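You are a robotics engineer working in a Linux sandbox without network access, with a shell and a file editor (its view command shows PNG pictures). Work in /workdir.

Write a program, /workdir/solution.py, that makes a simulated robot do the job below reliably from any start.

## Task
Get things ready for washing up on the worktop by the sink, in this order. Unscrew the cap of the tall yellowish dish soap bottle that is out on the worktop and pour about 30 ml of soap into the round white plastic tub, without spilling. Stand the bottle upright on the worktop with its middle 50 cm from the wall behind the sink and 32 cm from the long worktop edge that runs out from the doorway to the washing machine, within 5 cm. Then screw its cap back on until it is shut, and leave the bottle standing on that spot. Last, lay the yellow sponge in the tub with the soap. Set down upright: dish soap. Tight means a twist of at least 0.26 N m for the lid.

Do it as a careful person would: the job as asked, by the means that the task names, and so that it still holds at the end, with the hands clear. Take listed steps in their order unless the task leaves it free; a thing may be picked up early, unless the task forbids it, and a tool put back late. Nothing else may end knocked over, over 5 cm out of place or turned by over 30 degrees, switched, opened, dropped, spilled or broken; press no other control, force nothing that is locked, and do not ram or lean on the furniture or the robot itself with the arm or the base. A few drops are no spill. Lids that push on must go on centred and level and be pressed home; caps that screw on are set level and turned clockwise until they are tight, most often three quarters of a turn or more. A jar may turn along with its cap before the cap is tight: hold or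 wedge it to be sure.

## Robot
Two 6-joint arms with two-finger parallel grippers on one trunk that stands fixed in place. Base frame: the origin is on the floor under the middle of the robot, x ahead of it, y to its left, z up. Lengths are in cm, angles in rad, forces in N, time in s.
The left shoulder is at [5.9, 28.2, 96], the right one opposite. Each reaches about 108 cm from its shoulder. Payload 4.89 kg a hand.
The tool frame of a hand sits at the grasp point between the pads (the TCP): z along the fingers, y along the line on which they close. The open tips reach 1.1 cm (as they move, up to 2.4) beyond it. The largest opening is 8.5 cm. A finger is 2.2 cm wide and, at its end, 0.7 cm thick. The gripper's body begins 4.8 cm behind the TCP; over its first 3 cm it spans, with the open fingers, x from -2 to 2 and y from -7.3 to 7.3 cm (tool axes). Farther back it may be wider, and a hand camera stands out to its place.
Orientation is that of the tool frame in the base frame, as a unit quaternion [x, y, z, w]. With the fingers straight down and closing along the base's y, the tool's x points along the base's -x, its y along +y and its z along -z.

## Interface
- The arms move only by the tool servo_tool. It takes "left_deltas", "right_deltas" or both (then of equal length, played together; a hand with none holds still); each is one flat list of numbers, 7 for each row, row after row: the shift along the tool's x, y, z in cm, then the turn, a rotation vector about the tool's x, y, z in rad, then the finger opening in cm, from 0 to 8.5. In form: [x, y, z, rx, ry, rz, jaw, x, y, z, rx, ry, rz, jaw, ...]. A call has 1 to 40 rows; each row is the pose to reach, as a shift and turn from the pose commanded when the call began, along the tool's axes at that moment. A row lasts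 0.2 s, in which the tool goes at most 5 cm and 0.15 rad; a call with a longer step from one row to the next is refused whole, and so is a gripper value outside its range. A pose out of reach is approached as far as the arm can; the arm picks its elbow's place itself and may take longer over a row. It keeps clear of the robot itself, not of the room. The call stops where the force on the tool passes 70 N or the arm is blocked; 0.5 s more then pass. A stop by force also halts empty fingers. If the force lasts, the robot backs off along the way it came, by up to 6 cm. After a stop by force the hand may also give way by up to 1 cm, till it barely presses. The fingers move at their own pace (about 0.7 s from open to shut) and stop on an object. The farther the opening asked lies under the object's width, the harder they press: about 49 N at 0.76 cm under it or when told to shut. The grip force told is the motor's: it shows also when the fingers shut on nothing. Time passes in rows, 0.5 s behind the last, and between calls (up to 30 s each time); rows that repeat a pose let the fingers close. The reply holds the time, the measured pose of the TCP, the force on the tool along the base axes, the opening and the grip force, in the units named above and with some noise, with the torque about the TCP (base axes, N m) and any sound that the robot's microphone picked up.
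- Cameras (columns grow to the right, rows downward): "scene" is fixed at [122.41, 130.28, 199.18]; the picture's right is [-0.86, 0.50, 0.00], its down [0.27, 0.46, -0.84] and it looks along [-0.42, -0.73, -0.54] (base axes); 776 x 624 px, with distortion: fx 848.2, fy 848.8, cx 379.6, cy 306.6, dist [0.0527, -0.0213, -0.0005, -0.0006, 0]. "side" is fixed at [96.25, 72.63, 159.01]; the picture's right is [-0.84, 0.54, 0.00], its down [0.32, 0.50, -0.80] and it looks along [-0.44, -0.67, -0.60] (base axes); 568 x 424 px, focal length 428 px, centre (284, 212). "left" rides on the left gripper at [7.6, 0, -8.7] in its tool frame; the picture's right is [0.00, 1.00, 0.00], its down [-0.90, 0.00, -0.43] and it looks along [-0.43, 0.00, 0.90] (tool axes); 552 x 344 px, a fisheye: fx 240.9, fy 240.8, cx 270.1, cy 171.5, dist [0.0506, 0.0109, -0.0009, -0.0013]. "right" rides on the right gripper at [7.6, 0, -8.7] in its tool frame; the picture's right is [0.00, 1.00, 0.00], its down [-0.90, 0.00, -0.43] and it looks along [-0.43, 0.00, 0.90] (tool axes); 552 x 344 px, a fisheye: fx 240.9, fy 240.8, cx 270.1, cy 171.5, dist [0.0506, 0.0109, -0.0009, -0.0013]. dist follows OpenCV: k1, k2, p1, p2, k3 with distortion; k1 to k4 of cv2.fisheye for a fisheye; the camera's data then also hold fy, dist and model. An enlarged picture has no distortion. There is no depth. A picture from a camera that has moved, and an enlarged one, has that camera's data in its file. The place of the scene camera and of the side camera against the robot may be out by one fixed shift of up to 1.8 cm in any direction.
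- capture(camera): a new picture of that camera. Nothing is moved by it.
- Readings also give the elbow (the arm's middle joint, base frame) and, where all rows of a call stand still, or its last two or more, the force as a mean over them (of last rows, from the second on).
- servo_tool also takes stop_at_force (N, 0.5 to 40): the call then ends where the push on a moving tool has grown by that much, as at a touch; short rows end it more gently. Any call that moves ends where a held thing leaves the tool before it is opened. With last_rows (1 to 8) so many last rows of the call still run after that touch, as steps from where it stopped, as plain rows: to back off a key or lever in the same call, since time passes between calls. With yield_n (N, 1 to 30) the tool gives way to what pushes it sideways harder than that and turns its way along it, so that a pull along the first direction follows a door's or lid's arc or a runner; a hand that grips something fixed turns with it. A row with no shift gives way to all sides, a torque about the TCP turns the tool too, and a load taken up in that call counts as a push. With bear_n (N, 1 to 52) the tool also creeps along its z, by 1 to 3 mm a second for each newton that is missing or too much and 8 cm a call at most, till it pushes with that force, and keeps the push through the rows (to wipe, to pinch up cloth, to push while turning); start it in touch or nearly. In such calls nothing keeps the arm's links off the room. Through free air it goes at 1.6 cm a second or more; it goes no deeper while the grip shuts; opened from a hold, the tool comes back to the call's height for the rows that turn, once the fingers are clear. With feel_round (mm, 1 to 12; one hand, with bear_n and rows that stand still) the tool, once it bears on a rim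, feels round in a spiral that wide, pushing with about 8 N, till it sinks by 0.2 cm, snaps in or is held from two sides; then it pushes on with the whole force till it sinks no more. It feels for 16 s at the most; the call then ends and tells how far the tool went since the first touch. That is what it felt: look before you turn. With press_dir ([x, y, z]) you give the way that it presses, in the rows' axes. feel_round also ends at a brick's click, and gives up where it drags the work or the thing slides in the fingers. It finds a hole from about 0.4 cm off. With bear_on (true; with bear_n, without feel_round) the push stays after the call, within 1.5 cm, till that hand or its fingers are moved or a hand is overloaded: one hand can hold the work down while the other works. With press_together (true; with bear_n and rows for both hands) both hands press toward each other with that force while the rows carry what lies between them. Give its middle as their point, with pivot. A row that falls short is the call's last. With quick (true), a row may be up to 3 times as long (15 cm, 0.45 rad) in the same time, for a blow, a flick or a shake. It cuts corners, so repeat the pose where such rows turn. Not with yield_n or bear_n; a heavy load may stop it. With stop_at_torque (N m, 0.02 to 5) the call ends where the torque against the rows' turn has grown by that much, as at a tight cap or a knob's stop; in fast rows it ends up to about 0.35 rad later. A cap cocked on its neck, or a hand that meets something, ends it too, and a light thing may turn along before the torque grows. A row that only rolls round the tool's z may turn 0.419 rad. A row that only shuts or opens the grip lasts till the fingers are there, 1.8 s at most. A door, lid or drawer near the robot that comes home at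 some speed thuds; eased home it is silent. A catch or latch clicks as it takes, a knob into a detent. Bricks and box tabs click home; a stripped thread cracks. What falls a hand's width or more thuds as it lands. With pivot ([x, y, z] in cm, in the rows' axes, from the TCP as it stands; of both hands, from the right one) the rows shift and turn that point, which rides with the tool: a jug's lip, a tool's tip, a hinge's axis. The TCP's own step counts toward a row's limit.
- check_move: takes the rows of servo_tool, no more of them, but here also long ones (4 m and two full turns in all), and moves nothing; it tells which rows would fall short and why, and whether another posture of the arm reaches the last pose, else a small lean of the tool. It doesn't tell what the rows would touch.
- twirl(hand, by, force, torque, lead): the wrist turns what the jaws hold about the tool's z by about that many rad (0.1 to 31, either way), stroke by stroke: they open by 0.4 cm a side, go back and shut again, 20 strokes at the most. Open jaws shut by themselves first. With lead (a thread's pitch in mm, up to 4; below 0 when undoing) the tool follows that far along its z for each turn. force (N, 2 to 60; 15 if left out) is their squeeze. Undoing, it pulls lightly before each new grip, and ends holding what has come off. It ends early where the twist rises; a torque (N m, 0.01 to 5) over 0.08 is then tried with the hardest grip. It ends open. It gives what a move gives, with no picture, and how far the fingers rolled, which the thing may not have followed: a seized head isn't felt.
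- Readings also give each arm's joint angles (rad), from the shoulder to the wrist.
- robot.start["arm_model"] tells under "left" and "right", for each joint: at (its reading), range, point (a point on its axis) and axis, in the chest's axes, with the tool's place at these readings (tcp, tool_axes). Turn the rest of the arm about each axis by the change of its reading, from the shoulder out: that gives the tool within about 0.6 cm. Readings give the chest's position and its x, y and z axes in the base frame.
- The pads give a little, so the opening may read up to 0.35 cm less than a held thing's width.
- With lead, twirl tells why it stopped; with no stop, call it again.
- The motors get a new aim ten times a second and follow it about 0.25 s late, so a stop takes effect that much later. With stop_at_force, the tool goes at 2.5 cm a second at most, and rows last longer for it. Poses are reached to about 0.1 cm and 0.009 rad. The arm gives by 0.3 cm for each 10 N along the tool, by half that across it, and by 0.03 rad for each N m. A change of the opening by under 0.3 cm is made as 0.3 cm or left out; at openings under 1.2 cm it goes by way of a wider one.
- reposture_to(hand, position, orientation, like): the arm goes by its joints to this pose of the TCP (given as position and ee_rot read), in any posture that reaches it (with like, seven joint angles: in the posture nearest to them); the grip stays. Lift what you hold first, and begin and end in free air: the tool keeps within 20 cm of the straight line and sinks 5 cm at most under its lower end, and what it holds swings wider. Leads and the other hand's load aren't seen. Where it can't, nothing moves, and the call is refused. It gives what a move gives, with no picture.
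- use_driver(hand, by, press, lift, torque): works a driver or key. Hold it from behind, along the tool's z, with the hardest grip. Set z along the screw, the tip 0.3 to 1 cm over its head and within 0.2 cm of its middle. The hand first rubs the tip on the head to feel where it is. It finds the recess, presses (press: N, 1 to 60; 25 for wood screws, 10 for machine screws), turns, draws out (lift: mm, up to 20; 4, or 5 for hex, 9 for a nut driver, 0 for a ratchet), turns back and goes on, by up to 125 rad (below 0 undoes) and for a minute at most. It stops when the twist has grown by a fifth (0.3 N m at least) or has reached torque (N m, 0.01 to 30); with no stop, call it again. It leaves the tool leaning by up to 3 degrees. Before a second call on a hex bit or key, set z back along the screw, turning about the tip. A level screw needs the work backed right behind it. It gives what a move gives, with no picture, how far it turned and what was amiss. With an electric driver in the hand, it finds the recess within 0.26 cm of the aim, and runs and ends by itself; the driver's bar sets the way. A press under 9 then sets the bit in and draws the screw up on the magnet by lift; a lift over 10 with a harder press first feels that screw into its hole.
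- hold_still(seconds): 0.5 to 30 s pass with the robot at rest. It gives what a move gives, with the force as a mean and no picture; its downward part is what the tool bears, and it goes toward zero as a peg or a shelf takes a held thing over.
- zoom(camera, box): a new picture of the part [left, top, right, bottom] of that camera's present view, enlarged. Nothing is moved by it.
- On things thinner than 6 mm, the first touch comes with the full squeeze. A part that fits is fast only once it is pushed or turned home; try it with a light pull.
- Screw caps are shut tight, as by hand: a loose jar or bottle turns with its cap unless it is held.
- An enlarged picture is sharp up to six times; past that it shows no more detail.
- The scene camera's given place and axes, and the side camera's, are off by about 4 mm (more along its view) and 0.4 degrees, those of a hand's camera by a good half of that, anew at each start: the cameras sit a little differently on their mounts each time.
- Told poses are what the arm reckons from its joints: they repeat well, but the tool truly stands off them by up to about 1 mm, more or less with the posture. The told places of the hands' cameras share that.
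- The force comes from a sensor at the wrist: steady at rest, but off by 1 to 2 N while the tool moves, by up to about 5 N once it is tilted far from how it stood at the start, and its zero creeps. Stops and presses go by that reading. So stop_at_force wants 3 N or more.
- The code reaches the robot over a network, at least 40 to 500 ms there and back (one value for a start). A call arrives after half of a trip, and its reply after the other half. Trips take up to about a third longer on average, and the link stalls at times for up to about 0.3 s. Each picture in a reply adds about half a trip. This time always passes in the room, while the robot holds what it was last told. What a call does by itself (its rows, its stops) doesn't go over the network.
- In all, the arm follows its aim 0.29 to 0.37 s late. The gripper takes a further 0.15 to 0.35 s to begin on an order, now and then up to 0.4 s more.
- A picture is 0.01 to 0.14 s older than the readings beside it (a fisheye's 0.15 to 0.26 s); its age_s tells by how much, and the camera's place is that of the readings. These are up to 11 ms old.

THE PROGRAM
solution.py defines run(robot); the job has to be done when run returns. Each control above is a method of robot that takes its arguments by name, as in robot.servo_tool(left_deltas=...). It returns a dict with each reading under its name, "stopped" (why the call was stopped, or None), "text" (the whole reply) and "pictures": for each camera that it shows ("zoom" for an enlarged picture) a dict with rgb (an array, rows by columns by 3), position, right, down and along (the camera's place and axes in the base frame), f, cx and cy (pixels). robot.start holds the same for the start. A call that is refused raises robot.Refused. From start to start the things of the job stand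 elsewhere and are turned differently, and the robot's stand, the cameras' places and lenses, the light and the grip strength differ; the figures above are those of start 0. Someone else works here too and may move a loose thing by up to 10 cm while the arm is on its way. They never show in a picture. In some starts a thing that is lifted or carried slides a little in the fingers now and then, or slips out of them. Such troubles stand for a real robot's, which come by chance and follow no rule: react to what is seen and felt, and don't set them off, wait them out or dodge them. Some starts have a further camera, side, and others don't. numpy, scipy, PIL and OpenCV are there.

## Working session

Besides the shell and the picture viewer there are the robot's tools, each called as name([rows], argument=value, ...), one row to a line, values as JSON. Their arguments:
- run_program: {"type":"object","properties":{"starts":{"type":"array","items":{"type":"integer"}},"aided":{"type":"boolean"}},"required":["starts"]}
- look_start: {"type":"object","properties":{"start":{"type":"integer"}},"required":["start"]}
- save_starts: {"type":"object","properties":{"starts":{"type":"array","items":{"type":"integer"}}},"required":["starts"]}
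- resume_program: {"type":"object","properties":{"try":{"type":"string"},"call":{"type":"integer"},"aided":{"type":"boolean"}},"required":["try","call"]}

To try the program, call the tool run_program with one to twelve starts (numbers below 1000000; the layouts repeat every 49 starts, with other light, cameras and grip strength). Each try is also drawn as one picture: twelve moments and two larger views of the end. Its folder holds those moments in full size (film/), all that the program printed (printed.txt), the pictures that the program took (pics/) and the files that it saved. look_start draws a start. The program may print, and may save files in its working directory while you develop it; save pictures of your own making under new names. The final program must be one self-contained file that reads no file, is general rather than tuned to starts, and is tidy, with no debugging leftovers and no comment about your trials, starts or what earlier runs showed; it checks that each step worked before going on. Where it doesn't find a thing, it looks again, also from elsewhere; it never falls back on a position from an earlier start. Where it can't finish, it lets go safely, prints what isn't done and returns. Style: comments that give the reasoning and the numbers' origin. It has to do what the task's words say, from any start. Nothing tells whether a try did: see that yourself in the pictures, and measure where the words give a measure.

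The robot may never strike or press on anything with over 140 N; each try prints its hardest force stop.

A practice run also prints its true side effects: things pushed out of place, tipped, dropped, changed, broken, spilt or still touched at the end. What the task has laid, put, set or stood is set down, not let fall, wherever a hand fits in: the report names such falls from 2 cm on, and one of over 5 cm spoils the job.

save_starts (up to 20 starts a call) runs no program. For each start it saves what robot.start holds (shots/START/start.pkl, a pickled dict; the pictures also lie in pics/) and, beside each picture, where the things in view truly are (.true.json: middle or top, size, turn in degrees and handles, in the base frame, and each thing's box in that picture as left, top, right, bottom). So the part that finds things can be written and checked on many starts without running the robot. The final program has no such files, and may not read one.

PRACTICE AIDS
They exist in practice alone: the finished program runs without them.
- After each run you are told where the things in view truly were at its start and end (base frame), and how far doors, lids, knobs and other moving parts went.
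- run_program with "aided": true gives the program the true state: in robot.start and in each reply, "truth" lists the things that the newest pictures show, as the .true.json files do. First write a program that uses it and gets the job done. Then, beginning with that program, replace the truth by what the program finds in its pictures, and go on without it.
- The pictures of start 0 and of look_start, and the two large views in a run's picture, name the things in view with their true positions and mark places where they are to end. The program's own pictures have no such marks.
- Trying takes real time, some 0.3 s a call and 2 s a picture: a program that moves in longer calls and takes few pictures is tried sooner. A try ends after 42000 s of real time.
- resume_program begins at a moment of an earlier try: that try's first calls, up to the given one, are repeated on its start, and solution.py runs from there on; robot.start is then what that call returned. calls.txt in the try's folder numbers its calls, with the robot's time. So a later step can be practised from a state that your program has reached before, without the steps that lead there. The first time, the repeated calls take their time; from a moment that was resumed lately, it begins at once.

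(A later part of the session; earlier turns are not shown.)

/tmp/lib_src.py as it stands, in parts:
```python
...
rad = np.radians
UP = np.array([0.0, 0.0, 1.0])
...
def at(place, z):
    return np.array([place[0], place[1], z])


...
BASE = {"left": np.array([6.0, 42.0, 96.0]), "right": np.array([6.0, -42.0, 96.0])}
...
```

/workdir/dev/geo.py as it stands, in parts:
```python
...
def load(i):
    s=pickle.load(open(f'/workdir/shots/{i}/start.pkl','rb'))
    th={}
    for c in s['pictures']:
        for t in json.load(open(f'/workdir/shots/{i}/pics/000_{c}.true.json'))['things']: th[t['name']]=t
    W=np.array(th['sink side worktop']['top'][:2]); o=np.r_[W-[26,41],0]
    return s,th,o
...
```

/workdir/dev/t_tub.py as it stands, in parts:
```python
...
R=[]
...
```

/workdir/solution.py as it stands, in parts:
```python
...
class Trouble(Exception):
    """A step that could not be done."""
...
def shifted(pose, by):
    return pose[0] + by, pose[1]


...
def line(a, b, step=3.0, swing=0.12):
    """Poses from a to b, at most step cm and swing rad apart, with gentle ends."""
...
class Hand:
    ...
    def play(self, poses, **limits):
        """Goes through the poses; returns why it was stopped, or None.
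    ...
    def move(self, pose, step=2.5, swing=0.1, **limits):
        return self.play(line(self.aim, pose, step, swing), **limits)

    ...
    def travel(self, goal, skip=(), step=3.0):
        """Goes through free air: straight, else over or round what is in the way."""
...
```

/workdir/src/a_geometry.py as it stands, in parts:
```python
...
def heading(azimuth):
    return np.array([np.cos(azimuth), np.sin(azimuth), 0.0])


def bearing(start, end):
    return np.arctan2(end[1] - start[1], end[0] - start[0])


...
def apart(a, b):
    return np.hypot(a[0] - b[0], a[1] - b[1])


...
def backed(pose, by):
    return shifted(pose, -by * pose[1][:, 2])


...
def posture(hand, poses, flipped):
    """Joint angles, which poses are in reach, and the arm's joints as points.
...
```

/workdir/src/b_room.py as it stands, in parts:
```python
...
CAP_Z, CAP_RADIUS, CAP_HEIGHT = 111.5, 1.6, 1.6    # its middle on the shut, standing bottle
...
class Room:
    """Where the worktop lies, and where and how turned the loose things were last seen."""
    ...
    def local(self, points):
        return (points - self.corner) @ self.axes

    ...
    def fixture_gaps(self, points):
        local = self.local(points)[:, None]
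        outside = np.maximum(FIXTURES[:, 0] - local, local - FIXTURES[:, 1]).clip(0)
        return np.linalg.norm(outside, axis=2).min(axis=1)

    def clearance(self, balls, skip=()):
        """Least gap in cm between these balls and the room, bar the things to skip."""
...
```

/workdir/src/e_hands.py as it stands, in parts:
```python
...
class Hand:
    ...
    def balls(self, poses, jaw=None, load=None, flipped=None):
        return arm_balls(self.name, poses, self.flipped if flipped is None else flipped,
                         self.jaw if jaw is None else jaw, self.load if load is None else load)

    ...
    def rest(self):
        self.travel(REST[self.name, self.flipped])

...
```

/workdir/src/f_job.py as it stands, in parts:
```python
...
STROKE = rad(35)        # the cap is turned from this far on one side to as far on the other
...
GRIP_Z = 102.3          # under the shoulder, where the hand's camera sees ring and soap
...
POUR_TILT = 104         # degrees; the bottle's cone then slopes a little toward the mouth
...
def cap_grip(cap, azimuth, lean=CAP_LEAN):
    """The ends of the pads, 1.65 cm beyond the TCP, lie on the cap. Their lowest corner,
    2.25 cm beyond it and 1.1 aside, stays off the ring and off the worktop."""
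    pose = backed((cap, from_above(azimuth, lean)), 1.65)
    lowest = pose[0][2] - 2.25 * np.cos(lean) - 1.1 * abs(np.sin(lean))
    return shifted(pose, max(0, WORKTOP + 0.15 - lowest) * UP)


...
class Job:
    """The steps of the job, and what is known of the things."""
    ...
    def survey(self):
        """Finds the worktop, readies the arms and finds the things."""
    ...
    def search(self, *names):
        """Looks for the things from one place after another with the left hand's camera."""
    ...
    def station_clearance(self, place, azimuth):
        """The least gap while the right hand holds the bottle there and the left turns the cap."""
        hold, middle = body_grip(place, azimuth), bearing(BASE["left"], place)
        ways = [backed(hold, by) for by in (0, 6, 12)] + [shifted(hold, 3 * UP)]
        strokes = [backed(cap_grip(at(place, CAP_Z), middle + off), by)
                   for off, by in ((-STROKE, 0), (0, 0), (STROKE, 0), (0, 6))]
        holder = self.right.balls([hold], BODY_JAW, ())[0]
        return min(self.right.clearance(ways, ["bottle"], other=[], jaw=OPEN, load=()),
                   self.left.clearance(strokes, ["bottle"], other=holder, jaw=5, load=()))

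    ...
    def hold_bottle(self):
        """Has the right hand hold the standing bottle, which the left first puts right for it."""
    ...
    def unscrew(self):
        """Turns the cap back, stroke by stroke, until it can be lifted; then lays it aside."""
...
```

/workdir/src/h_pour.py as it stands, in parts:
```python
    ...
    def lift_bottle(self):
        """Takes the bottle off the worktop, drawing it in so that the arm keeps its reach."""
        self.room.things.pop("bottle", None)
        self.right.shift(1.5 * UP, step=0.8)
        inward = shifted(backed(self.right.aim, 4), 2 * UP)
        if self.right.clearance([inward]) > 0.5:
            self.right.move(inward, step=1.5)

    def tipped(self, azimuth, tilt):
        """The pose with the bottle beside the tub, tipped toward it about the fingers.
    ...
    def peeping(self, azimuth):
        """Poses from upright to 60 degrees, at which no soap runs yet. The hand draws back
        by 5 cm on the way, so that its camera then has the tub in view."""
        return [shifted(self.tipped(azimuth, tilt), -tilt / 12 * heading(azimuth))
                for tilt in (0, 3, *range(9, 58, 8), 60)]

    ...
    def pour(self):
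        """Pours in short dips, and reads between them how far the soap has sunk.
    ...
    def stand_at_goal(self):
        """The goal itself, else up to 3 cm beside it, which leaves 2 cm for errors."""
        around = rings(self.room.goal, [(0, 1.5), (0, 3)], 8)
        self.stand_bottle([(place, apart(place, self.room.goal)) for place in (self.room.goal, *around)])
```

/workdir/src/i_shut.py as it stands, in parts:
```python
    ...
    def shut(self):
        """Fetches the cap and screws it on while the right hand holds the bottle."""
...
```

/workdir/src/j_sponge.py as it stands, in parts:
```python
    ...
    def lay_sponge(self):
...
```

```bash
cd /workdir; cat src/h_pour.py src/i_shut.py src/j_sponge.py; cat dev/h_log.py dev/h_all.py dev/mock.py dev/make.py dev/lib.py
```

```text
    # ------------------------------------------------------------ pouring

    def bottle_pose(self):
        tcp, tool = self.right.pose
        return tcp + tool @ self.held[0], tool @ self.held[1]

    def holding(self, ring, axes):
        """The right hand's pose that puts the bottle's ring there and its axes so."""
        tool = axes @ self.held[1].T
        return ring - tool @ self.held[0], tool

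    def see_bottle(self):
        """Looks how the upright bottle sits in the right hand, in which it may have slid."""
        right = self.right
        for radius in (2.3, 4.5, 2.3, 2.3):
            ring = self.bottle_pose()[0]
            found = find_round(right.look(rings(ring, [(-radius, radius), (radius / 2, radius)])), RING, ring)
            if found:
                tcp, tool = right.pose
                self.held = (found[0] - tcp) @ tool, tool.T @ found[1] @ turn(UP, bearing([0, 0], tool[:, 2]))
                if np.linalg.norm(found[0] - ring) < 1:
                    return
        raise Trouble("the bottle's neck is not in sight")

    def gauge(self):
        """How many ml the upright bottle lacks, counted from its ring; None if it can't be read.

        The soap's edge shows badly against some backgrounds, so the hand turns for another look.
        """
        for by in rad([0, 12, -24]):
            pose = turned(self.right.aim, self.right.aim[0], turn(UP, by))
            if by and self.right.clearance([pose]) > 0:
                self.right.move(pose)
            self.call("hold_still", seconds=1)       # for the soap to settle
            self.see_bottle()
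            ring, axes = self.bottle_pose()
            view = self.right.look(rings(ring + 3 * axes[:, 0], [(-8, 1.3), (-16, 1.3)]))
            depth = find_soap(view, ring, axes[:, 2])
            if depth:
                return depth * ML_PER_CM
        return None

    def lift_bottle(self):
        """Takes the bottle off the worktop, drawing it in so that the arm keeps its reach."""
        self.room.things.pop("bottle", None)
        self.right.shift(1.5 * UP, step=0.8)
        inward = shifted(backed(self.right.aim, 4), 2 * UP)
        if self.right.clearance([inward]) > 0.5:
            self.right.move(inward, step=1.5)

    def tipped(self, azimuth, tilt):
        """The pose with the bottle beside the tub, tipped toward it about the fingers.

        The bottle's foot stays 1.3 cm higher than the rim, wherever the tub may be. Pouring,
        the mouth is 4 cm over the rim and a little short of the middle, which leaves room
        for the stream's arc.
        """
        tilt = rad(tilt)
        axes = turn(heading(azimuth), tilt) @ turn(UP, azimuth)
        z = TUB_RIM_Z + max(6.5, 1.3 + (GRIP_Z - WORKTOP) * np.cos(tilt) + BODY[1] * np.sin(tilt))
        grip = at(self.room.things["tub"], z) + 10.7 * heading(azimuth + np.pi / 2)
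        return self.holding(grip + (RING_Z - GRIP_Z) * axes[:, 2], axes)

    def peeping(self, azimuth):
        """Poses from upright to 60 degrees, at which no soap runs yet. The hand draws back
        by 5 cm on the way, so that its camera then has the tub in view."""
        return [shifted(self.tipped(azimuth, tilt), -tilt / 12 * heading(azimuth))
                for tilt in (0, 3, *range(9, 58, 8), 60)]

    def plan_pour(self):
        """The azimuth of the right hand for pouring."""
        toward = bearing(BASE["right"], self.room.things["tub"])
        options = []
        for off in rad(np.arange(-60, 61, 5)):
            poses = [self.tipped(toward + off, tilt) for tilt in np.linspace(0, POUR_TILT + 4, 6)]
            poses += self.peeping(toward + off)[::3]
            options.append((self.right.clearance(poses, ["tub"]), abs(off), toward + off))
        return best_of(options, "pour")

    def dip(self, azimuth, rows):
        """Pours for so many rows of 0.2 s, if the tub is in its place; tells whether it was."""
        right, things = self.right, self.room.things
        way, tub = self.peeping(azimuth), things["tub"]
        right.move(way[0])
        stopped = right.play(way)
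        seen = not stopped and self.note("tub", right.look())
        if seen and apart(things["tub"], tub) < 1.5:
            things["tub"] = tub
            tilts = [63, *np.linspace(68, POUR_TILT, 6)]
            tilts += [POUR_TILT] * rows + tilts[-2::-1] + [60, 60, 57, *range(49, 0, -8), 0]
            stopped = right.play(line(way[-1], self.tipped(azimuth, 60), step=2)
                                 + [self.tipped(azimuth, tilt) for tilt in tilts])
            if stopped:
                raise Trouble(f"the pouring was stopped: {stopped}")
            return True
        right.move(way[-1])
        right.play(way[::-1])
        if not seen:
            self.search("tub")
            self.left.rest()
        return False

    def pour(self):
        """Pours in short dips, and reads between them how far the soap has sunk.

        The neck lets through about 2 ml a row, and as much as in 1.8 rows while the bottle
        is tipped and raised. Each reading corrects that rate for the next dip.
        """
        self.left.rest()
        self.lift_bottle()
        poured, rate = 0.0, 2.0
        level = None
        for _ in range(2 * TRIES):
            azimuth = self.plan_pour()
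            self.right.travel(self.tipped(azimuth, 0), step=2)
            level = level or self.gauge()
            rows = max(0, round(min(DOSE - poured, 0.6 * DOSE) / rate - 1.8))
            if not self.dip(azimuth, rows):
                continue
            before, level, expected = level, self.gauge(), rate * (rows + 1.8)
            gone = level - before if level and before else expected
            if not 0.3 * expected < gone < 2 * expected + 3:
                gone = expected         # one of the two readings was wrong
            poured += gone
            if poured > DOSE - 3:
                return poured
            rate = np.clip(gone / (rows + 1.8), 1.4, 3.0)
        raise Trouble(f"only {poured:.0f} ml were poured")

    # ------------------------------------------------------------ standing the bottle

    def stand_bottle(self, places):
        """Stands the held bottle on the best of the (place, cost) pairs, lets go of it and
        takes hold of it anew."""
        right, room = self.right, self.room
        if "bottle" in room.things:
            self.lift_bottle()
        for _ in range(TRIES):
            options = []
            for place, cost in places:
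                beside = room.clearance(np.r_[at(place, 95), BODY[0]])
                for off in rad(np.arange(-40, 21, 10)):
                    azimuth = bearing(BASE["right"], place) + off
                    options.append((min(2 * beside, self.station_clearance(place, azimuth)),
                                    cost + 0.5 * abs(off + rad(10)), (place, azimuth)))
            place, azimuth = best_of(options, "stand the bottle")

            def over(height):
                return self.holding(at(place, RING_Z + height), turn(UP, azimuth))

            self.left.rest()
            right.travel(over(3), step=2)
            self.see_bottle()
            right.move(over(2.5))
            if right.lower(3.5) and abs(self.bottle_pose()[0][2] - RING_Z) < 1:
                break
            right.move(over(3))         # something has come to lie there
            self.search(*room.things)
        else:
            raise Trouble("the bottle could not be stood down")
        room.things["bottle"] = at(place, CAP_Z)
        right.release(OPEN)
        right.move(body_grip(place, azimuth))
        if not self.grip_bottle(place, azimuth):
            raise Trouble("the bottle does not stand between the fingers")

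    def stand_at_goal(self):
        """The goal itself, else up to 3 cm beside it, which leaves 2 cm for errors."""
        around = rings(self.room.goal, [(0, 1.5), (0, 3)], 8)
        self.stand_bottle([(place, apart(place, self.room.goal)) for place in (self.room.goal, *around)])
    # ------------------------------------------------------------ shutting the bottle

    def centre_cap(self):
        """Brings the held cap level and centred over the neck; returns its middle, or None.

        Cap and ring are measured in the same picture, so the camera's own error drops out.
        """
        left, ring = self.left, at(self.room.things["bottle"], RING_Z)
        in_hand = np.array([0.0, 0.0, 1.65])
        for _ in range(TRIES):
            cap = left.pose[0] + left.pose[1] @ in_hand
            view = left.look(np.vstack([rings(ring, [(-0.3, 2.0)]), rings(cap, [(1, 1.9)])]))
            seen_ring, seen_cap = find_round(view, RING, ring), find_round(view, CAP, cap)
            if not (seen_ring and seen_cap):
                left.shift(0.4 * UP)
                continue
            (ring, neck), (cap, axes) = seen_ring, seen_cap
            in_hand = (cap - left.pose[0]) @ left.pose[1]
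            off = ring + (cap[2] - ring[2]) * (neck[:, 2] + UP) / 2 - cap
            tilt = np.cross(axes[:, 2], UP)
            tilt *= np.linalg.norm(tilt) > rad(2.5)      # less is within the fit's error
            if np.linalg.norm(off[:2]) < 0.08 and not tilt.any():
                return cap, cap[2] - ring[2]
            left.move(shifted(turned(left.aim, cap, turn(tilt, 1)), at(off, 0)))
        return None

    def seat_cap(self):
        """Sets the held cap onto the neck; returns its middle, or None if it didn't go on."""
        left, place = self.left, self.room.things["bottle"]
        azimuth = bearing(BASE["left"], place) + STROKE
        left.travel(cap_grip(at(place, CAP_Z + 4.5), azimuth), step=2)
        left.move(cap_grip(at(place, CAP_Z + 3), azimuth))
        for _ in range(3):
            centred = self.centre_cap()
            if not centred:
                break
            (cap, height), start = centred, left.pose
            # Over the ring, the cap's middle is 1.55 cm on the thread and 2.6 on the lip.
            left.shift((2.9 - height) * UP, step=0.8)
            met = left.lower(2.0, force=4)
            sunk = start[0][2] - left.pose[0][2]
            if met and height - sunk < 2.0:
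                return cap - sunk * UP
            left.move(start, step=0.8)
        left.shift(1.5 * UP)
        return None

    def tighten(self, cap):
        """Turns the seated cap clockwise until it is tight; tells whether it got so."""
        left, middle = self.left, bearing(BASE["left"], self.room.things["bottle"])
        for stroke in range(10):
            if stroke:
                cap = self.regrip_cap(cap, middle + STROKE)
            end = shifted(turned(left.aim, cap, turn(UP, -2 * STROKE)), -RISE * UP)
            poses = [shifted(turned(left.aim, cap, turn(UP, -2 * STROKE * share)), -RISE * share * UP)
                     for share in np.linspace(0, 1, 31)[1:]]
            cap = cap - RISE * UP
            if left.play(poses, stop_at_torque=TIGHT):
                return stroke >= 2
        return False

    def shut(self):
        """Fetches the cap and screws it on while the right hand holds the bottle."""
        left, room = self.left, self.room
        for _ in range(TRIES):
            try:
                if apart(room.things["bottle"], room.goal) > 3.5:
                    self.stand_at_goal()
                lean = self.pick_cap()
                cap = self.seat_cap() if room.turns["cap"][2] > 0.5 else None
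                if cap is None:
                    self.put_cap_down(lean)
                    continue
                if not self.tighten(cap):
                    raise Trouble("the cap does not get tight")
                break
            except Slipped:
                self.recover_cap()
        else:
            raise Trouble("the cap could not be set on the neck")
        left.release(CAP_OPEN)
        left.move(backed(left.aim, 6))
        self.right.release(OPEN)
        self.right.move(backed(self.right.aim, 12))
        self.right.rest()
    # ------------------------------------------------------------ the sponge

    def plan_sponge(self, hand):
        """The hand's lean, its azimuth at the sponge and its azimuth at the tub."""
        sponge, tub = self.room.things["sponge"], at(self.room.things["tub"], 94)
        toward = bearing(BASE[hand.name], tub)
        options = []
        for lean in rad(np.arange(0, 51, 10)):
            def gap(middle, azimuth, name, jaw):
                grip = sponge_grip(middle, azimuth, lean)
                return hand.clearance([grip, backed(grip, 6), shifted(grip, 8 * UP)], [name], jaw=jaw)

            for before in self.room.turns["sponge"] + rad([0, 180]):
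                taking = gap(sponge, before, "sponge", OPEN)
                for after in toward + rad(np.arange(-90, 91, 15)) if taking > 0 else ():
                    cost = 2 * lean + 0.3 * abs(wrap(after - before))
                    options.append((min(taking, gap(tub, after, "tub", 6.3)), cost, (lean, before, after)))
        return best_of(options, "move the sponge")

    def pick_sponge(self):
        """Takes the sponge with a hand that reaches it; returns that, its lean and its azimuth
        for the tub."""
        room = self.room
        for _ in range(TRIES):
            try:
                hand = self.left
                self.plan_sponge(hand)
            except Trouble:
                hand = self.right
                self.left.rest()
                if hand.flipped:
                    hand.change_wrist(flipped=False)
            hand.jaw = OPEN

            def grip(middle):
                lean, azimuth, _ = self.plan_sponge(hand)
                return sponge_grip(middle, azimuth, lean)

            self.hover("sponge", hand, grip)
            middle, (lean, azimuth, after) = room.things["sponge"], self.plan_sponge(hand)
            hand.travel(backed(sponge_grip(middle, azimuth, lean), 6))
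            if not hand.move(sponge_grip(middle, azimuth, lean), step=1.0, stop_at_force=6):
                hand.grip(SPONGE_JAW)
                if hand.reading("grip_force") > 2:
                    del room.things["sponge"]
                    hand.holds = "sponge"
                    hand.load = as_load(hand.pose, [(middle + along * heading(azimuth), 2.6)
                                                    for along in (-2.6, 0, 2.6)])
                    hand.shift(2 * UP, step=1.0)
                    return hand, lean, after
                hand.grip(OPEN)
            hand.move(backed(hand.aim, 6))
        raise Trouble("the sponge could not be picked up")

    def lay_sponge(self):
        room = self.room
        self.search("sponge", "tub")
        hand, lean, azimuth = self.pick_sponge()
        hand.look()
        hand.travel(sponge_grip(at(room.things["tub"], 102), azimuth, lean), step=2)
        hand.look()
        self.note("tub", hand.look())
        hand.move(sponge_grip(at(room.things["tub"], 100), azimuth, lean))
        hand.lower(5.9, force=8)
        hand.release(6.3)
        hand.shift(5 * UP, step=1)
        hand.look()
        hand.grip(2.0)
        hand.lower(7, force=4)
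        hand.shift(8 * UP)
        hand.look()
# ======== dev only ========
import pickle, time
np.set_printoptions(precision=2,suppress=True,linewidth=200)
TR={};LOG=open('log.txt','w')
def log(*a): print(*a,file=LOG,flush=True)
def say(*a): print(*a);log(*a)
class Proxy:
    def __init__(s,robot):
        s.r=robot;s.start=robot.start;s.Refused=robot.Refused;s.n=0;s.t=0;s.views=[];s.see(robot.start,'start',{})
    def see(s,r,name,k):
        s.t=r.get('time',s.t)
        for t in r.get('truth',[]):
            o=TR.get(t['name']);TR[t['name']]=t
            if o and t['name'] in('food tub','sponge','dish soap','lid') and 'centre' in t and np.linalg.norm(np.array(t['centre'])-o['centre'])>.6: log(f'   ~{t["name"]} now',t['centre'],t.get('yaw'),t.get('tilt'))
        if r.get('pictures') and name!='start':
            s.views.append((s.n,name,{k:TR[k] for k in('food tub','sponge','dish soap','lid') if k in TR}))
        if name in('capture','zoom','start'): return
        ex=[l for l in r['text'].split('\n') if l and not l.startswith(('left_','right_','chest','time','left joints','right joints'))]
        log(f'   #{s.n} {s.t:.1f}',*[f"|{h[0]} {r[h+'_position']} F{r[h+'_force']} T{r[h+'_torque']} w{r[h+'_gripper_width']} g{r[h+'_grip_force']}" for h in('left','right') if h+'_deltas' in k or name!='servo_tool' or r.get('stopped')],[e[:260] for e in ex] or '')
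    def __getattr__(s,name):
        def f(**k):
            r=getattr(s.r,name)(**k);s.n+=1;s.see(r,name,k);return r
        return f
NAMES={'bottle':'dish soap','tub':'food tub','sponge':'sponge','cap':'lid'}
_note=Job.note
def note(s,name,view):
    ok=_note(s,name,view);t=TR.get(NAMES[name])
    log(f'   #{s.robot.n} note',name,*(('err',s.room.things[name]-t['centre']) if t and ok else ()),*((s.room.things[name],np.round(s.room.turns[name],2)) if ok else ['NOT FOUND']));return ok
Job.note=note
def wrapf(name):
    f=globals()[name]
    def g(*a,**k):
        r=f(*a,**k);log('     ',name,'->',*((r[0],np.degrees(r[1][:2,2]).round(1)) if name=='find_round' and r else [r]));return r
    globals()[name]=g
wrapf('find_round');wrapf('find_soap')
def wrapm(cls,name):
    f=getattr(cls,name)
    def g(s,*a,**k):
        try: r=f(s,*a,**k)
        except Trouble as e: log(f'#{s.robot.n} {s.robot.t:.0f}s {name} !!',e);raise
        log(f'#{s.robot.n} {s.robot.t:.0f}s {name} ->',r);return r
    setattr(cls,name,g)
for n in vars(Job).copy():
    if n not in 'call note confirm spot station_clearance cap_room suits_cap bottle_pose holding tipped peeping plan_cap_grip plan_sponge __init__'.split() and callable(getattr(Job,n)): wrapm(Job,n)
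def lid():
    l=TR.get('lid',{});b=TR.get('dish soap',{});log('   lid',l.get('centre'),l.get('yaw'),l.get('tilt'),'bottle',b.get('centre'),b.get('yaw'),b.get('tilt'))
def finish(p): pickle.dump(p.views,open('views.pkl','wb'))
def run(robot):
    P=Proxy(robot);j=Job(P)
    try:
        j.survey();j.hold_bottle();j.unscrew();say('poured',j.pour());j.stand_at_goal();lid()
        j.shut();j.left.look();lid();j.lay_sponge()
    except Trouble as e: say('TROUBLE',e)
    finally: finish(P)
"""kinematic mock: runs the job's planning with true places, no pictures"""
import sys; sys.path.insert(0,'/workdir/dev')
import lib; from lib import *
import geo, traceback, time
class Mock:
    Refused=RuntimeError
    def __init__(s,i):
        s.start,s.th,s.o=geo.load(i);s.t=0
        s.P={h:(np.array(s.start[h+'_position']),Rotation.from_quat(s.start[h+'_ee_rot']).as_matrix()) for h in('left','right')}
        s.fl={'left':False,'right':False};s.w={'left':8.5,'right':8.5};s.gap=9;s.where=None
    def rep(s,stopped=None):
        r={'stopped':stopped,'time':s.t}
        for h in s.P:
            j,ok,_=posture(h,[s.P[h]],s.fl[h])
            r.update({h+'_position':s.P[h][0],h+'_ee_rot':Rotation.from_matrix(s.P[h][1]).as_quat(),h+'_joint angles':np.insert(j[0],2,0),h+'_force':np.zeros(3),h+'_torque':np.zeros(3),h+'_grip_force':6,h+'_gripper_width':{2.0:3.15,3.3:4.22}.get(s.w[h],s.w[h])})
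        return r
    def servo_tool(s,left_deltas=None,right_deltas=None,**k):
        h='left' if left_deltas else 'right';rows=np.reshape(left_deltas or right_deltas,(-1,7));p,R=s.P[h]
        ps=[(p+R@r[:3],R@Rotation.from_rotvec(r[3:6]).as_matrix()) for r in rows]
        for a,b in zip([(p,R)]+ps,ps):
            assert np.linalg.norm(a[0]-b[0])<=5 and Rotation.from_matrix(a[1].T@b[1]).magnitude()<=.15,'step'
        hand=getattr(s.job,h);b,ok=hand.balls(ps)
        assert ok.all(),'reach'
        g=Room(s.o,0).clearance(b)
        if g<s.gap: s.gap=g;s.where=[f.name for f in traceback.extract_stack() if 'f_job' in f.filename or 'g_' in f.filename][:3]
        s.P[h]=ps[-1];s.w[h]=rows[-1,6];s.t+=.2*len(rows)+.8
        return s.rep('torque' if 'stop_at_torque' in k and s.tight() else None)
    def tight(s): return False
    def hold_still(s,seconds): s.t+=seconds;return s.rep()
    def reposture_to(s,hand,position,orientation,like):
        s.P[hand]=(np.array(position),Rotation.from_quat(orientation).as_matrix());s.fl[hand]=like[5]<0;return s.rep()
def make(i,jit=0,seed=0):
    m=Mock(i);j=Job(m);m.job=j;rng=np.random.default_rng(seed*100+i)
    m.true={'bottle':at(m.th['dish soap']['centre'],CAP_Z),'tub':at(m.th['food tub']['centre'],97),'sponge':np.array(m.th['sponge']['centre'])}
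    m.yaw=rad(m.th['dish soap']['yaw']);m.syaw=rad(90)
    if jit:
        room=Room(m.o,0);m.yaw=rng.uniform(0,np.pi)
        for _ in range(1000):
            n=rng.choice(list(m.true));p=m.true[n]+heading(rng.uniform(0,7))*rng.uniform(3,jit);r={'bottle':3.7,'tub':6,'sponge':4.5}[n]
            if room.local(p)[0]>r and room.fixture_gaps(at(p,91)[None])[0]>r+.5 and all(apart(p,q)>13 for k,q in m.true.items() if k!=n): break
        m.true[n]=p;m.moved=n
    def note(name,view):
        j.room.things[name]=m.true[name].copy();j.bottle_turn=m.yaw;j.sponge_turn=m.syaw;return True
    j.note=note;j.confirm=lambda n,h:note(n,None)
    lib.find_corner=lambda v:(m.o,0.)
    for h in(j.left,j.right): h.look=lambda *a:None
    carry=j.carry_by_cap
    def cb(az,place):
        R0=j.left.aim[1];carry(az,place);m.true['bottle']=place;m.yaw+=Rotation.from_matrix(j.left.aim[1]@R0.T).as_rotvec()[2];m.carries+=1
    m.carries=0;j.carry_by_cap=cb
    return m,j
if __name__=='__main__':
    for i in range(40):
        m,j=make(i,*map(int,sys.argv[1:]));t=time.time()
        try:
            j.survey();j.hold_bottle();j.unscrew();e=''
        except Exception as x: e=repr(x)+str([f.name for f in traceback.extract_tb(x.__traceback__)][1:])
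        print(i,m.o[:2],(m.true['bottle']-m.o)[:2],m.carries,round(m.gap,1),m.where,round(m.t),round(time.time()-t,1),e)
"""python3 dev/make.py [hookfile]: joins src parts to solution.py; with a hook file, a dev build"""
import glob, sys
s='\n\n'.join(open(f).read().rstrip('\n')+'\n' for f in sorted(glob.glob('/workdir/src/?_*.py')))
for h in sys.argv[1:]: s+='\n\n'+open(h).read()
open('/workdir/solution.py','w').write(s)
"""loads the parts of the program into one namespace"""
import glob, sys
sys.path.insert(0,'/workdir/dev')
_src='\n\n'.join(open(f).read().rstrip('\n')+'\n' for f in sorted(glob.glob('/workdir/src/?_*.py')))
open('/tmp/lib_src.py','w').write(_src)
exec(compile(_src,'/tmp/lib_src.py','exec'))
np.set_printoptions(precision=2,suppress=True,linewidth=170)
```

```bash
cd /workdir; cat > dev/mock.py <<'E'
"""kinematic mock: runs the job's planning with true places, no pictures"""
import sys; sys.path.insert(0,'/workdir/dev')
import lib; from lib import *
import geo, traceback, time
def stack(): return [f.name for f in traceback.extract_stack() if 'lib_src' in f.filename and f.name not in('play','call','move','shift')]
class Mock:
    Refused=RuntimeError
    def __init__(s,i):
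        s.start,s.th,s.o=geo.load(i);s.t=0
        s.P={h:(np.array(s.start[h+'_position']),Rotation.from_quat(s.start[h+'_ee_rot']).as_matrix()) for h in('left','right')}
        s.fl={'left':False,'right':False};s.w={'left':8.5,'right':8.5};s.gap=9;s.where=None;s.k=0;s.level=10.;s.notes=[]
    def rep(s,stopped=None):
        r={'stopped':stopped,'time':s.t}
        for h in s.P:
            j,ok,_=posture(h,[s.P[h]],s.fl[h])
            r.update({h+'_position':s.P[h][0],h+'_ee_rot':Rotation.from_matrix(s.P[h][1]).as_quat(),h+'_joint angles':np.insert(j[0],2,0),h+'_force':np.zeros(3),h+'_torque':np.zeros(3),h+'_grip_force':6,h+'_gripper_width':{2.0:3.15,3.3:4.22}.get(s.w[h],s.w[h])})
        return r
    def servo_tool(s,left_deltas=None,right_deltas=None,**k):
        h='left' if left_deltas else 'right';rows=np.reshape(left_deltas or right_deltas,(-1,7));p,R=s.P[h]
        ps=[(p+R@r[:3],R@Rotation.from_rotvec(r[3:6]).as_matrix()) for r in rows]
        for a,b in zip([(p,R)]+ps,ps):
            assert np.linalg.norm(a[0]-b[0])<=5 and Rotation.from_matrix(a[1].T@b[1]).magnitude()<=.15,'step'
        st=stack();stop=None
        if 'lower' in st:
            fl={'stand_bottle':GRIP_Z,'carry_by_cap':113.05,'seat_cap':113.3}.get(st[-2],ps[-1][0][2]+.7)
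            ps=[q for q in ps if q[0][2]>fl] or ps[:1];stop='touch'
        hand=getattr(s.job,h);b,ok=hand.balls(ps)
        assert ok.all(),'reach'
        g=Room(s.o,0).clearance(b)
        if g<s.gap: s.gap=g;s.where=st[:4]
        s.P[h]=ps[-1];s.w[h]=rows[-1,6];s.t+=.2*len(rows)+.8
        if 'stop_at_torque' in k:
            s.k+=1;stop='torque' if s.k>3 else None
        return s.rep(stop)
    def hold_still(s,seconds): s.t+=seconds;return s.rep()
    def reposture_to(s,hand,position,orientation,like):
        s.P[hand]=(np.array(position),Rotation.from_quat(orientation).as_matrix());s.fl[hand]=like[5]<0;return s.rep()
def make(i,jit=0,seed=0):
    m=Mock(i);j=Job(m);m.job=j;rng=np.random.default_rng(seed*100+i)
    m.true={'bottle':at(m.th['dish soap']['centre'],CAP_Z),'tub':at(m.th['food tub']['centre'],97),'sponge':np.array(m.th['sponge']['centre'])}
    m.turns={'bottle':rad(m.th['dish soap']['yaw']),'sponge':rad(90),'tub':UP,'cap':UP};m.moved=''
    if jit:
        room=Room(m.o,0);m.turns['bottle']=rng.uniform(0,np.pi)
        for _ in range(1000):
            n=rng.choice(list(m.true));p=m.true[n]+heading(rng.uniform(0,7))*rng.uniform(3,jit);r={'bottle':3.7,'tub':6,'sponge':4.5}[n]
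            if room.local(p)[0]>r and room.fixture_gaps(at(p,91)[None])[0]>r+.5 and all(apart(p,q)>13 for k,q in m.true.items() if k!=n): break
        m.true[n]=p;m.moved=n
    def note(name,view):
        j.room.things[name]=m.true[name].copy();j.room.turns[name]=m.turns[name];return True
    j.note=note;j.confirm=lambda n,h:note(n,None)
    lib.find_corner=lambda v:(m.o,0.)
    lib.find_round=lambda v,p,e:(e,np.eye(3))
    lib.find_soap=lambda *a:m.level
    for h in(j.left,j.right): h.look=lambda *a:None
    def after(name,g):
        f=getattr(j,name)
        def w(*a):
            r=f(*a);g(r,*a);return r
        setattr(j,name,w)
    def cb(r,b,a,place): m.true['bottle']=place;m.turns['bottle']+=a-b;m.carries+=1
    m.carries=0;after('carry_by_cap',cb)
    def dip(r,az,rows): m.level+=2*(rows+1.8)/20.7
    after('dip',dip)
    def sb(r,*a): m.true['bottle']=j.room.things['bottle']
    after('stand_bottle',sb)
    rel=j.left.release
    def release(jaw):
        if j.left.holds=='cap': m.true['cap']=at(backed(j.left.pose,-1.65)[0],90.8)
        rel(jaw)
    j.left.release=release
    return m,j
def whole(j):
    j.survey();j.hold_bottle();j.unscrew();j.pour();j.stand_at_goal();j.shut();j.lay_sponge()
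if __name__=='__main__':
    a=list(map(int,sys.argv[1:]))
    for i in range(*a[:3]):
        m,j=make(i,*a[3:]);t=time.time()
        try:
            whole(j);e=''
        except Exception as x: e=repr(x)+str([f.name for f in traceback.extract_tb(x.__traceback__)][2:])
        print(i,m.moved,m.o[:2],'b',(m.true['bottle']-m.o)[:2],'t',(m.true['tub']-m.o)[:2],m.carries,round(m.gap,1),m.where,round(m.t),round(time.time()-t,1),e,flush=True)
E
export OMP_NUM_THREADS=1; python3 dev/mock.py 0 40 2 > /tmp/m0.txt 2>&1 & sleep 1; python3 dev/mock.py 1 40 2 > /tmp/m1.txt 2>&1; wait; sort -n /tmp/m0.txt /tmp/m1.txt
```

```text
0  [ 48. -35.] b [32. 50.] t [16.  38.6] 1 -1.5 ['unscrew', 'put_cap_down', 'lower'] 285 3.6 
1  [ 48. -45.] b [32. 50.] t [19.9 33.6] 1 -1.5 ['unscrew', 'put_cap_down', 'lower'] 274 3.4 
2  [ 53. -45.] b [32. 50.] t [31.7 32.8] 1 -1.5 ['unscrew', 'put_cap_down', 'lower'] 167 3.0 Trouble('the left hand has no clear way')['shut', 'seat_cap', 'travel']
3  [ 48. -35.] b [32. 50.] t [11.8 35.5] 1 -1.5 ['unscrew', 'put_cap_down', 'lower'] 281 3.7 
4  [ 53. -45.] b [32. 50.] t [17.9 53.8] 1 -1.5 ['unscrew', 'put_cap_down', 'lower'] 162 3.1 Trouble('the left hand has no clear way')['shut', 'seat_cap', 'travel']
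5  [ 43. -45.] b [32. 50.] t [24.3 35.5] 1 -1.5 ['unscrew', 'put_cap_down', 'lower'] 275 3.9 
6  [ 48. -45.] b [32. 50.] t [11.9 46.7] 0 -1.5 ['unscrew', 'put_cap_down', 'lower'] 259 2.8 
7  [ 43. -40.] b [32. 50.] t [11.4 40.7] 1 -1.5 ['unscrew', 'put_cap_down', 'lower'] 280 3.7 
8  [ 53. -45.] b [32. 50.] t [ 6.7 40.7] 1 -1.5 ['unscrew', 'put_cap_down', 'lower'] 171 2.8 Trouble('the left hand has no clear way')['shut', 'seat_cap', 'travel']
9  [ 43. -40.] b [32. 50.] t [15.9 32.6] 0 -1.5 ['unscrew', 'put_cap_down', 'lower'] 256 2.9 
10  [ 48. -40.] b [32. 50.] t [37.1 30. ] 1 -1.5 ['unscrew', 'put_cap_down', 'lower'] 251 3.3 Trouble('the left hand has no clear way')['lay_sponge', 'travel']
11  [ 48. -35.] b [21. 67.] t [46.1 44.9] 1 -1.5 ['unscrew', 'put_cap_down', 'lower'] 104 1.7 Trouble('there is no room to pour')['pour', 'plan_pour', 'best_of']
12  [ 48. -35.] b [32. 50.] t [18.3 38.9] 1 -1.5 ['unscrew', 'put_cap_down', 'lower'] 281 3.7 
13  [ 53. -45.] b [32. 50.] t [11.5 53.7] 1 -1.5 ['unscrew', 'put_cap_down', 'lower'] 168 3.3 Trouble('the left hand has no clear way')['shut', 'seat_cap', 'travel']
14  [ 48. -45.] b [32. 50.] t [32.1 35.8] 1 -1.5 ['unscrew', 'put_cap_down', 'lower'] 277 3.4 
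15  [ 43. -40.] b [32. 50.] t [34.2 30.6] 0 -1.5 ['unscrew', 'put_cap_down', 'lower'] 237 2.6 Trouble('the left hand has no clear way')['lay_sponge', 'travel']
16  [ 53. -35.] b [32. 50.] t [ 7.5 43.3] 1 -1.5 ['unscrew', 'put_cap_down', 'lower'] 284 3.9 
17  [ 43. -40.] b [32. 50.] t [ 6.5 35.1] 1 -1.5 ['unscrew', 'put_cap_down', 'lower'] 284 3.5 
18  [ 48. -45.] b [32. 50.] t [15.1 43.4] 0 -1.5 ['unscrew', 'put_cap_down', 'lower'] 264 2.9 
19  [ 48. -45.] b [32. 50.] t [12.2 52.5] 1 -1.5 ['unscrew', 'put_cap_down', 'lower'] 279 3.6 
20  [ 48. -35.] b [32. 50.] t [39.7 30. ] 1 -1.5 ['unscrew', 'put_cap_down', 'lower'] 290 4.1 
21  [ 48. -45.] b [32. 50.] t [33.  36.8] 1 -1.5 ['unscrew', 'put_cap_down', 'lower'] 277 3.8 
22  [ 48. -40.] b [32. 50.] t [37.9 35.5] 1 -1.5 ['unscrew', 'put_cap_down', 'lower'] 283 4.5 
23  [ 38. -50.] b [32. 50.] t [47.2 27.1] 1 -1.5 ['unscrew', 'put_cap_down', 'lower'] 263 3.8 Trouble('the right hand has no clear way')['lay_sponge', 'travel']
24  [ 43. -55.] b [32. 50.] t [ 6.7 48.4] 1 -1.5 ['unscrew', 'put_cap_down', 'lower'] 285 3.5 
25  [ 53. -40.] b [32. 50.] t [34.7 36.3] 1 -1.5 ['unscrew', 'put_cap_down', 'lower'] 279 4.8 
26  [ 53. -40.] b [32. 50.] t [18.6 45.1] 0 -1.5 ['unscrew', 'put_cap_down', 'lower'] 261 3.1 
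27  [ 48. -35.] b [32. 50.] t [ 6.6 52.5] 1 -1.5 ['unscrew', 'put_cap_down', 'lower'] 289 4.0 
28  [ 48. -40.] b [32. 50.] t [18.8 37.4] 1 -1.5 ['unscrew', 'put_cap_down', 'lower'] 280 4.4 
29  [ 53. -40.] b [32. 50.] t [10.9 44. ] 1 -1.5 ['unscrew', 'put_cap_down', 'lower'] 284 3.5 
30  [ 53. -45.] b [32. 50.] t [17.9 38.6] 1 -1.5 ['unscrew', 'put_cap_down', 'lower'] 170 3.4 Trouble('the left hand has no clear way')['shut', 'seat_cap', 'travel']
31  [ 53. -35.] b [32. 50.] t [11.6 33.3] 1 -1.5 ['unscrew', 'put_cap_down', 'lower'] 288 3.4 
32  [ 48. -40.] b [32. 50.] t [12.2 41.8] 1 -1.5 ['unscrew', 'put_cap_down', 'lower'] 284 4.2 
33  [ 48. -40.] b [32. 50.] t [15.2 33.5] 1 -1.5 ['unscrew', 'put_cap_down', 'lower'] 283 3.6 
34  [ 48. -35.] b [32. 50.] t [18.2 34.7] 1 -1.5 ['unscrew', 'put_cap_down', 'lower'] 282 3.5 
35  [ 48. -45.] b [32. 50.] t [11.1 45.5] 1 -1.5 ['unscrew', 'put_cap_down', 'lower'] 288 3.8 
36  [ 43. -40.] b [32. 50.] t [17.9 52.4] 0 -1.5 ['unscrew', 'put_cap_down', 'lower'] 258 3.0 
37  [ 48. -45.] b [32. 50.] t [17.4 45.7] 1 -1.5 ['unscrew', 'put_cap_down', 'lower'] 280 3.5 
38  [ 48. -35.] b [32. 50.] t [10.  46.8] 1 -1.5 ['unscrew', 'put_cap_down', 'lower'] 283 4.3 
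39  [ 43. -40.] b [32. 50.] t [11.5 36.7] 1 -1.5 ['unscrew', 'put_cap_down', 'lower'] 276 3.7 
```

```bash
cd /workdir; cat > /tmp/t1.py <<'E'
import sys; sys.path.insert(0,'/workdir/dev')
from mock import *
m,j=make(2);j.survey();j.hold_bottle();j.unscrew();j.pour();j.stand_at_goal()
place=j.room.things['bottle'];mid=bearing(BASE['left'],place)
for lean in (20,25,30):
  for h in (0,3,4.5):
    for off in(-35,0,35):
        g=cap_grip(at(place,CAP_Z+h),mid+rad(off),rad(lean));print(lean,h,off,posture('left',[g],False)[0][0],round(j.left.clearance([g],['bottle']),1))
m,j=make(11);j.survey();j.hold_bottle();j.unscrew();j.left.rest();j.lift_bottle()
toward = bearing(BASE["right"], j.room.things["tub"])
for off in range(-60,61,10):
    az=toward+rad(off)
    print(off,[round(j.right.clearance([j.tipped(az,t)],['tub']),1) for t in(0,30,60,90,108)],posture('right',[j.tipped(az,104)],True)[0][0])
E
python3 /tmp/t1.py
```

```text
20 0 -35 [ 0.21  0.82  0.54  1.59  1.31 -0.81] 1.2
20 0 0 [ 0.27  0.75  0.68  1.78  1.51 -0.16] 1.2
20 0 35 [0.33 0.82 0.55 1.68 1.74 0.48] 1.2
20 3 -35 [ 0.21  0.86  0.38  1.48  1.31 -0.81] 3.1
20 3 0 [ 0.27  0.77  0.57  1.68  1.51 -0.16] 3.2
20 3 35 [0.33 0.86 0.4  1.57 1.74 0.48] 3.2
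20 4.5 -35 [ 0.21  0.9   0.26  1.4   1.31 -0.81] -100.0
20 4.5 0 [ 0.27  0.79  0.5   1.63  1.51 -0.16] 4.0
20 4.5 35 [0.33 0.89 0.29 1.5  1.74 0.48] -100.0
25 0 -35 [ 0.19  0.75  0.7   1.74  1.24 -0.81] 1.2
25 0 0 [ 0.26  0.68  0.84  1.95  1.5  -0.16] 1.2
25 0 35 [0.35 0.76 0.71 1.85 1.78 0.48] 1.2
25 3 -35 [ 0.19  0.77  0.58  1.65  1.24 -0.81] 3.0
25 3 0 [ 0.26  0.69  0.75  1.87  1.5  -0.16] 3.2
25 3 35 [0.35 0.77 0.6  1.76 1.78 0.48] 3.2
25 4.5 -35 [ 0.19  0.78  0.52  1.6   1.24 -0.81] 4.0
25 4.5 0 [ 0.26  0.7   0.7   1.83  1.5  -0.16] 4.0
25 4.5 35 [0.35 0.79 0.53 1.71 1.78 0.48] 4.0
30 0 -35 [ 0.17  0.7   0.83  1.87  1.17 -0.81] 1.2
30 0 0 [ 0.26  0.64  0.97  2.12  1.48 -0.16] 1.2
30 0 35 [0.36 0.71 0.83 2.   1.83 0.47] 1.2
30 3 -35 [ 0.17  0.71  0.73  1.79  1.17 -0.81] 3.0
30 3 0 [ 0.26  0.64  0.89  2.04  1.48 -0.16] 3.2
30 3 35 [0.36 0.72 0.74 1.92 1.83 0.47] 3.2
30 4.5 -35 [ 0.17  0.71  0.68  1.75  1.17 -0.81] 4.0
30 4.5 0 [ 0.26  0.64  0.85  2.    1.48 -0.16] 4.0
30 4.5 35 [0.36 0.72 0.69 1.88 1.83 0.47] 4.0
-60 [-100.0, -100.0, -100.0, -100.0, -100.0] [ 0.65  1.4   0.   -0.1  -2.59  1.76]
-50 [-100.0, -100.0, -100.0, -100.0, -100.0] [ 0.64  1.4   0.   -0.13 -2.41  1.78]
-40 [-100.0, -100.0, -100.0, -100.0, -100.0] [ 0.62  1.39  0.   -0.14 -2.22  1.79]
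-30 [-100.0, -100.0, -100.0, -100.0, -100.0] [ 0.59  1.38  0.   -0.15 -2.02  1.8 ]
-20 [-100.0, -100.0, -100.0, -100.0, -100.0] [ 0.55  1.37  0.   -0.17 -1.81  1.8 ]
-10 [-100.0, -100.0, -100.0, -100.0, -100.0] [ 0.51  1.24  0.25 -0.04 -1.59  1.81]
0 [-100.0, -100.0, -100.0, np.float64(2.8), np.float64(2.7)] [ 0.46  1.11  0.52  0.09 -1.36  1.82]
10 [-100.0, -100.0, np.float64(0.9), np.float64(0.4), np.float64(0.4)] [ 0.4   1.05  0.63  0.15 -1.13  1.83]
20 [-100.0, -100.0, np.float64(-1.2), np.float64(-2.1), np.float64(-2.5)] [ 0.34  1.04  0.65  0.17 -0.9   1.84]
30 [-100.0, -100.0, np.float64(-2.8), np.float64(-3.5), np.float64(-4.6)] [ 0.29  1.07  0.6   0.15 -0.67  1.86]
40 [-100.0, -100.0, -100.0, np.float64(-4.6), np.float64(-4.8)] [ 0.24  1.14  0.46  0.11 -0.45  1.88]
50 [-100.0, -100.0, -100.0, -100.0, -100.0] [ 0.2   1.29  0.16  0.02 -0.24  1.95]
60 [-100.0, -100.0, -100.0, -100.0, -100.0] [ 0.17  1.12  0.59  0.97 -0.05  2.65]
```

```bash
cd /workdir; python3 - <<'E'
import re
def sub(f,a,b):
    s=open(f).read();assert s.count(a)==1,(f,a,s.count(a));open(f,'w').write(s.replace(a,b))
sub('src/f_job.py','''        strokes = [backed(cap_grip(at(place, CAP_Z), middle + off), by)
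                   for off, by in ((-STROKE, 0), (0, 0), (STROKE, 0), (0, 6))]
''','''        strokes = [cap_grip(at(place, CAP_Z + height), middle + off)
                   for off, height in ((-STROKE, 0), (0, 0), (STROKE, 0), (STROKE, 3), (0, 5))]
''')
sub('src/i_shut.py','''        azimuth = bearing(BASE["left"], place) + STROKE
        left.travel(cap_grip(at(place, CAP_Z + 4.5), azimuth), step=2)
        left.move(cap_grip(at(place, CAP_Z + 3), azimuth))
''','''        middle = bearing(BASE["left"], place)
        left.travel(cap_grip(at(place, CAP_Z + 4.5), middle), step=2)
        left.move(cap_grip(at(place, CAP_Z + 3), middle + STROKE))
''')
sub('src/h_pour.py','''        """Poses from upright to 60 degrees, at which no soap runs yet. The hand draws back
        by 5 cm on the way, so that its camera then has the tub in view."""
        return [shifted(self.tipped(azimuth, tilt), -tilt / 12 * heading(azimuth))
                for tilt in (0, 3, *range(9, 58, 8), 60)]
''','''        """Poses from upright to 60 degrees, at which no soap runs yet. The hand is drawn back,
        which keeps it in reach and gives its camera a view of the tub."""
        return [shifted(self.tipped(azimuth, tilt), (tilt / 20 - 8) * heading(azimuth))
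                for tilt in (0, 3, *range(9, 58, 8), 60)]
''')
sub('src/h_pour.py','''for tilt in np.linspace(0, POUR_TILT + 4, 6)]''','''for tilt in (60, 75, 90, POUR_TILT + 4)]''')
sub('src/h_pour.py','''            tilts = [63, *np.linspace(68, POUR_TILT, 6)]
            tilts += [POUR_TILT] * rows + tilts[-2::-1] + [60, 60, 57, *range(49, 0, -8), 0]
            stopped = right.play(line(way[-1], self.tipped(azimuth, 60), step=2)
                                 + [self.tipped(azimuth, tilt) for tilt in tilts])
            if stopped:
                raise Trouble(f"the pouring was stopped: {stopped}")
            return True
        right.move(way[-1])
        right.play(way[::-1])
        if not seen:
            self.search("tub")
            self.left.rest()
        return False
''','''            tilts = [63, *np.linspace(68, POUR_TILT, 6)]
            tilts += [POUR_TILT] * rows + tilts[-2::-1] + [60, 60]
            stopped = right.play(line(way[-1], self.tipped(azimuth, 60), step=2)
                                 + [self.tipped(azimuth, tilt) for tilt in tilts])
        right.play(line(right.aim, way[-1], step=2) + way[::-1])
        if stopped:
            raise Trouble(f"the pouring was stopped: {stopped}")
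        if not seen:
            self.search("tub")
            self.left.rest()
        return things["tub"] is tub
''')
sub('src/h_pour.py','self.right.travel(self.tipped(azimuth, 0), step=2)','self.right.travel(self.peeping(azimuth)[0], step=2)')
E
cat > /tmp/mk.sh <<'E'
cd /workdir; export OMP_NUM_THREADS=1; python3 dev/mock.py 0 40 2 $@ > /tmp/m0.txt 2>&1 & python3 dev/mock.py 1 40 2 $@ > /tmp/m1.txt 2>&1; wait; sort -n /tmp/m0.txt /tmp/m1.txt
E
cp /tmp/mk.sh dev/mk.sh; bash dev/mk.sh | grep -v "b \[32. 50.\].* $"; python3 dev/make.py dev/h_log.py dev/h_all.py; python3 -m py_compile solution.py
```

```text
10  [ 48. -40.] b [32. 50.] t [37.1 30. ] 1 -1.5 ['unscrew', 'put_cap_down', 'lower'] 255 3.3 Trouble('the left hand has no clear way')['lay_sponge', 'travel']
11  [ 48. -35.] b [21. 67.] t [46.1 44.9] 1 -1.5 ['unscrew', 'put_cap_down', 'lower'] 104 1.5 Trouble('there is no room to pour')['pour', 'plan_pour', 'best_of']
15  [ 43. -40.] b [32. 50.] t [34.2 30.6] 0 -1.5 ['unscrew', 'put_cap_down', 'lower'] 241 3.1 Trouble('the left hand has no clear way')['lay_sponge', 'travel']
23  [ 38. -50.] b [32. 50.] t [47.2 27.1] 1 -1.5 ['unscrew', 'put_cap_down', 'lower'] 267 3.6 Trouble('the right hand has no clear way')['lay_sponge', 'travel']
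```

```bash
cd /workdir; cat > /tmp/t1.py <<'E'
import sys; sys.path.insert(0,'/workdir/dev')
from mock import *
m,j=make(11);j.survey();j.hold_bottle();j.unscrew();j.left.rest();j.lift_bottle()
print(j.room.things)
toward = bearing(BASE["right"], j.room.things["tub"])
for off in range(-10,21,5):
    az=toward+rad(off)
    print(off,[float(round(j.right.clearance([j.tipped(az,t)],['tub']),1)) for t in(60,75,90,108)],[float(round(j.right.clearance([p],['tub']),1)) for p in j.peeping(az)],posture('right',[j.tipped(az,60)],True)[0][0])
E
python3 /tmp/t1.py
```

```text
{'tub': array([94.1,  9.9, 97. ]), 'sponge': array([ 65. , -23.5,  93. ]), 'cap': array([58. , 40. , 90.8])}
-10 [-100.0, -100.0, -100.0, -100.0] [4.0, 4.0, 4.0, 4.0, 4.0, 4.0, 4.0, 4.0, 4.0, 4.0] [ 0.51  1.3   0.   -0.34 -1.6   1.05]
-5 [-100.0, -100.0, 4.0, 4.0] [3.1, 3.0, 3.0, 2.9, 2.8, 2.7, 2.6, 2.6, 2.5, 2.5] [ 0.49  1.3   0.   -0.34 -1.49  1.05]
0 [-100.0, 3.0, 2.8, 2.7] [1.2, 1.2, 1.1, 1.1, 1.1, 1.0, 1.0, 1.0, 1.0, 1.0] [ 0.46  1.2   0.21 -0.24 -1.38  1.04]
5 [2.1, 1.7, 1.6, 1.5] [-0.4, -0.4, -0.5, -0.5, -0.5, -0.5, -0.5, -0.5, -0.4, -0.4] [ 0.43  1.13  0.34 -0.17 -1.26  1.03]
10 [0.9, 0.6, 0.4, 0.4] [-1.8, -1.8, -1.9, -1.9, -1.9, -1.9, -1.8, -1.8, -1.7, -1.7] [ 0.4   1.1   0.4  -0.14 -1.15  1.02]
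15 [-0.2, -0.5, -0.6, -0.7] [-3.1, -3.2, -3.2, -3.2, -3.2, -3.1, -3.1, -3.0, -2.9, -2.8] [ 0.37  1.09  0.43 -0.14 -1.03  1.01]
20 [-1.2, -1.5, -2.1, -2.5] [-4.4, -4.4, -4.5, -4.4, -4.3, -4.2, -4.1, -4.0, -3.9, -3.9] [ 0.35  1.09  0.43 -0.14 -0.92  1.  ]
```

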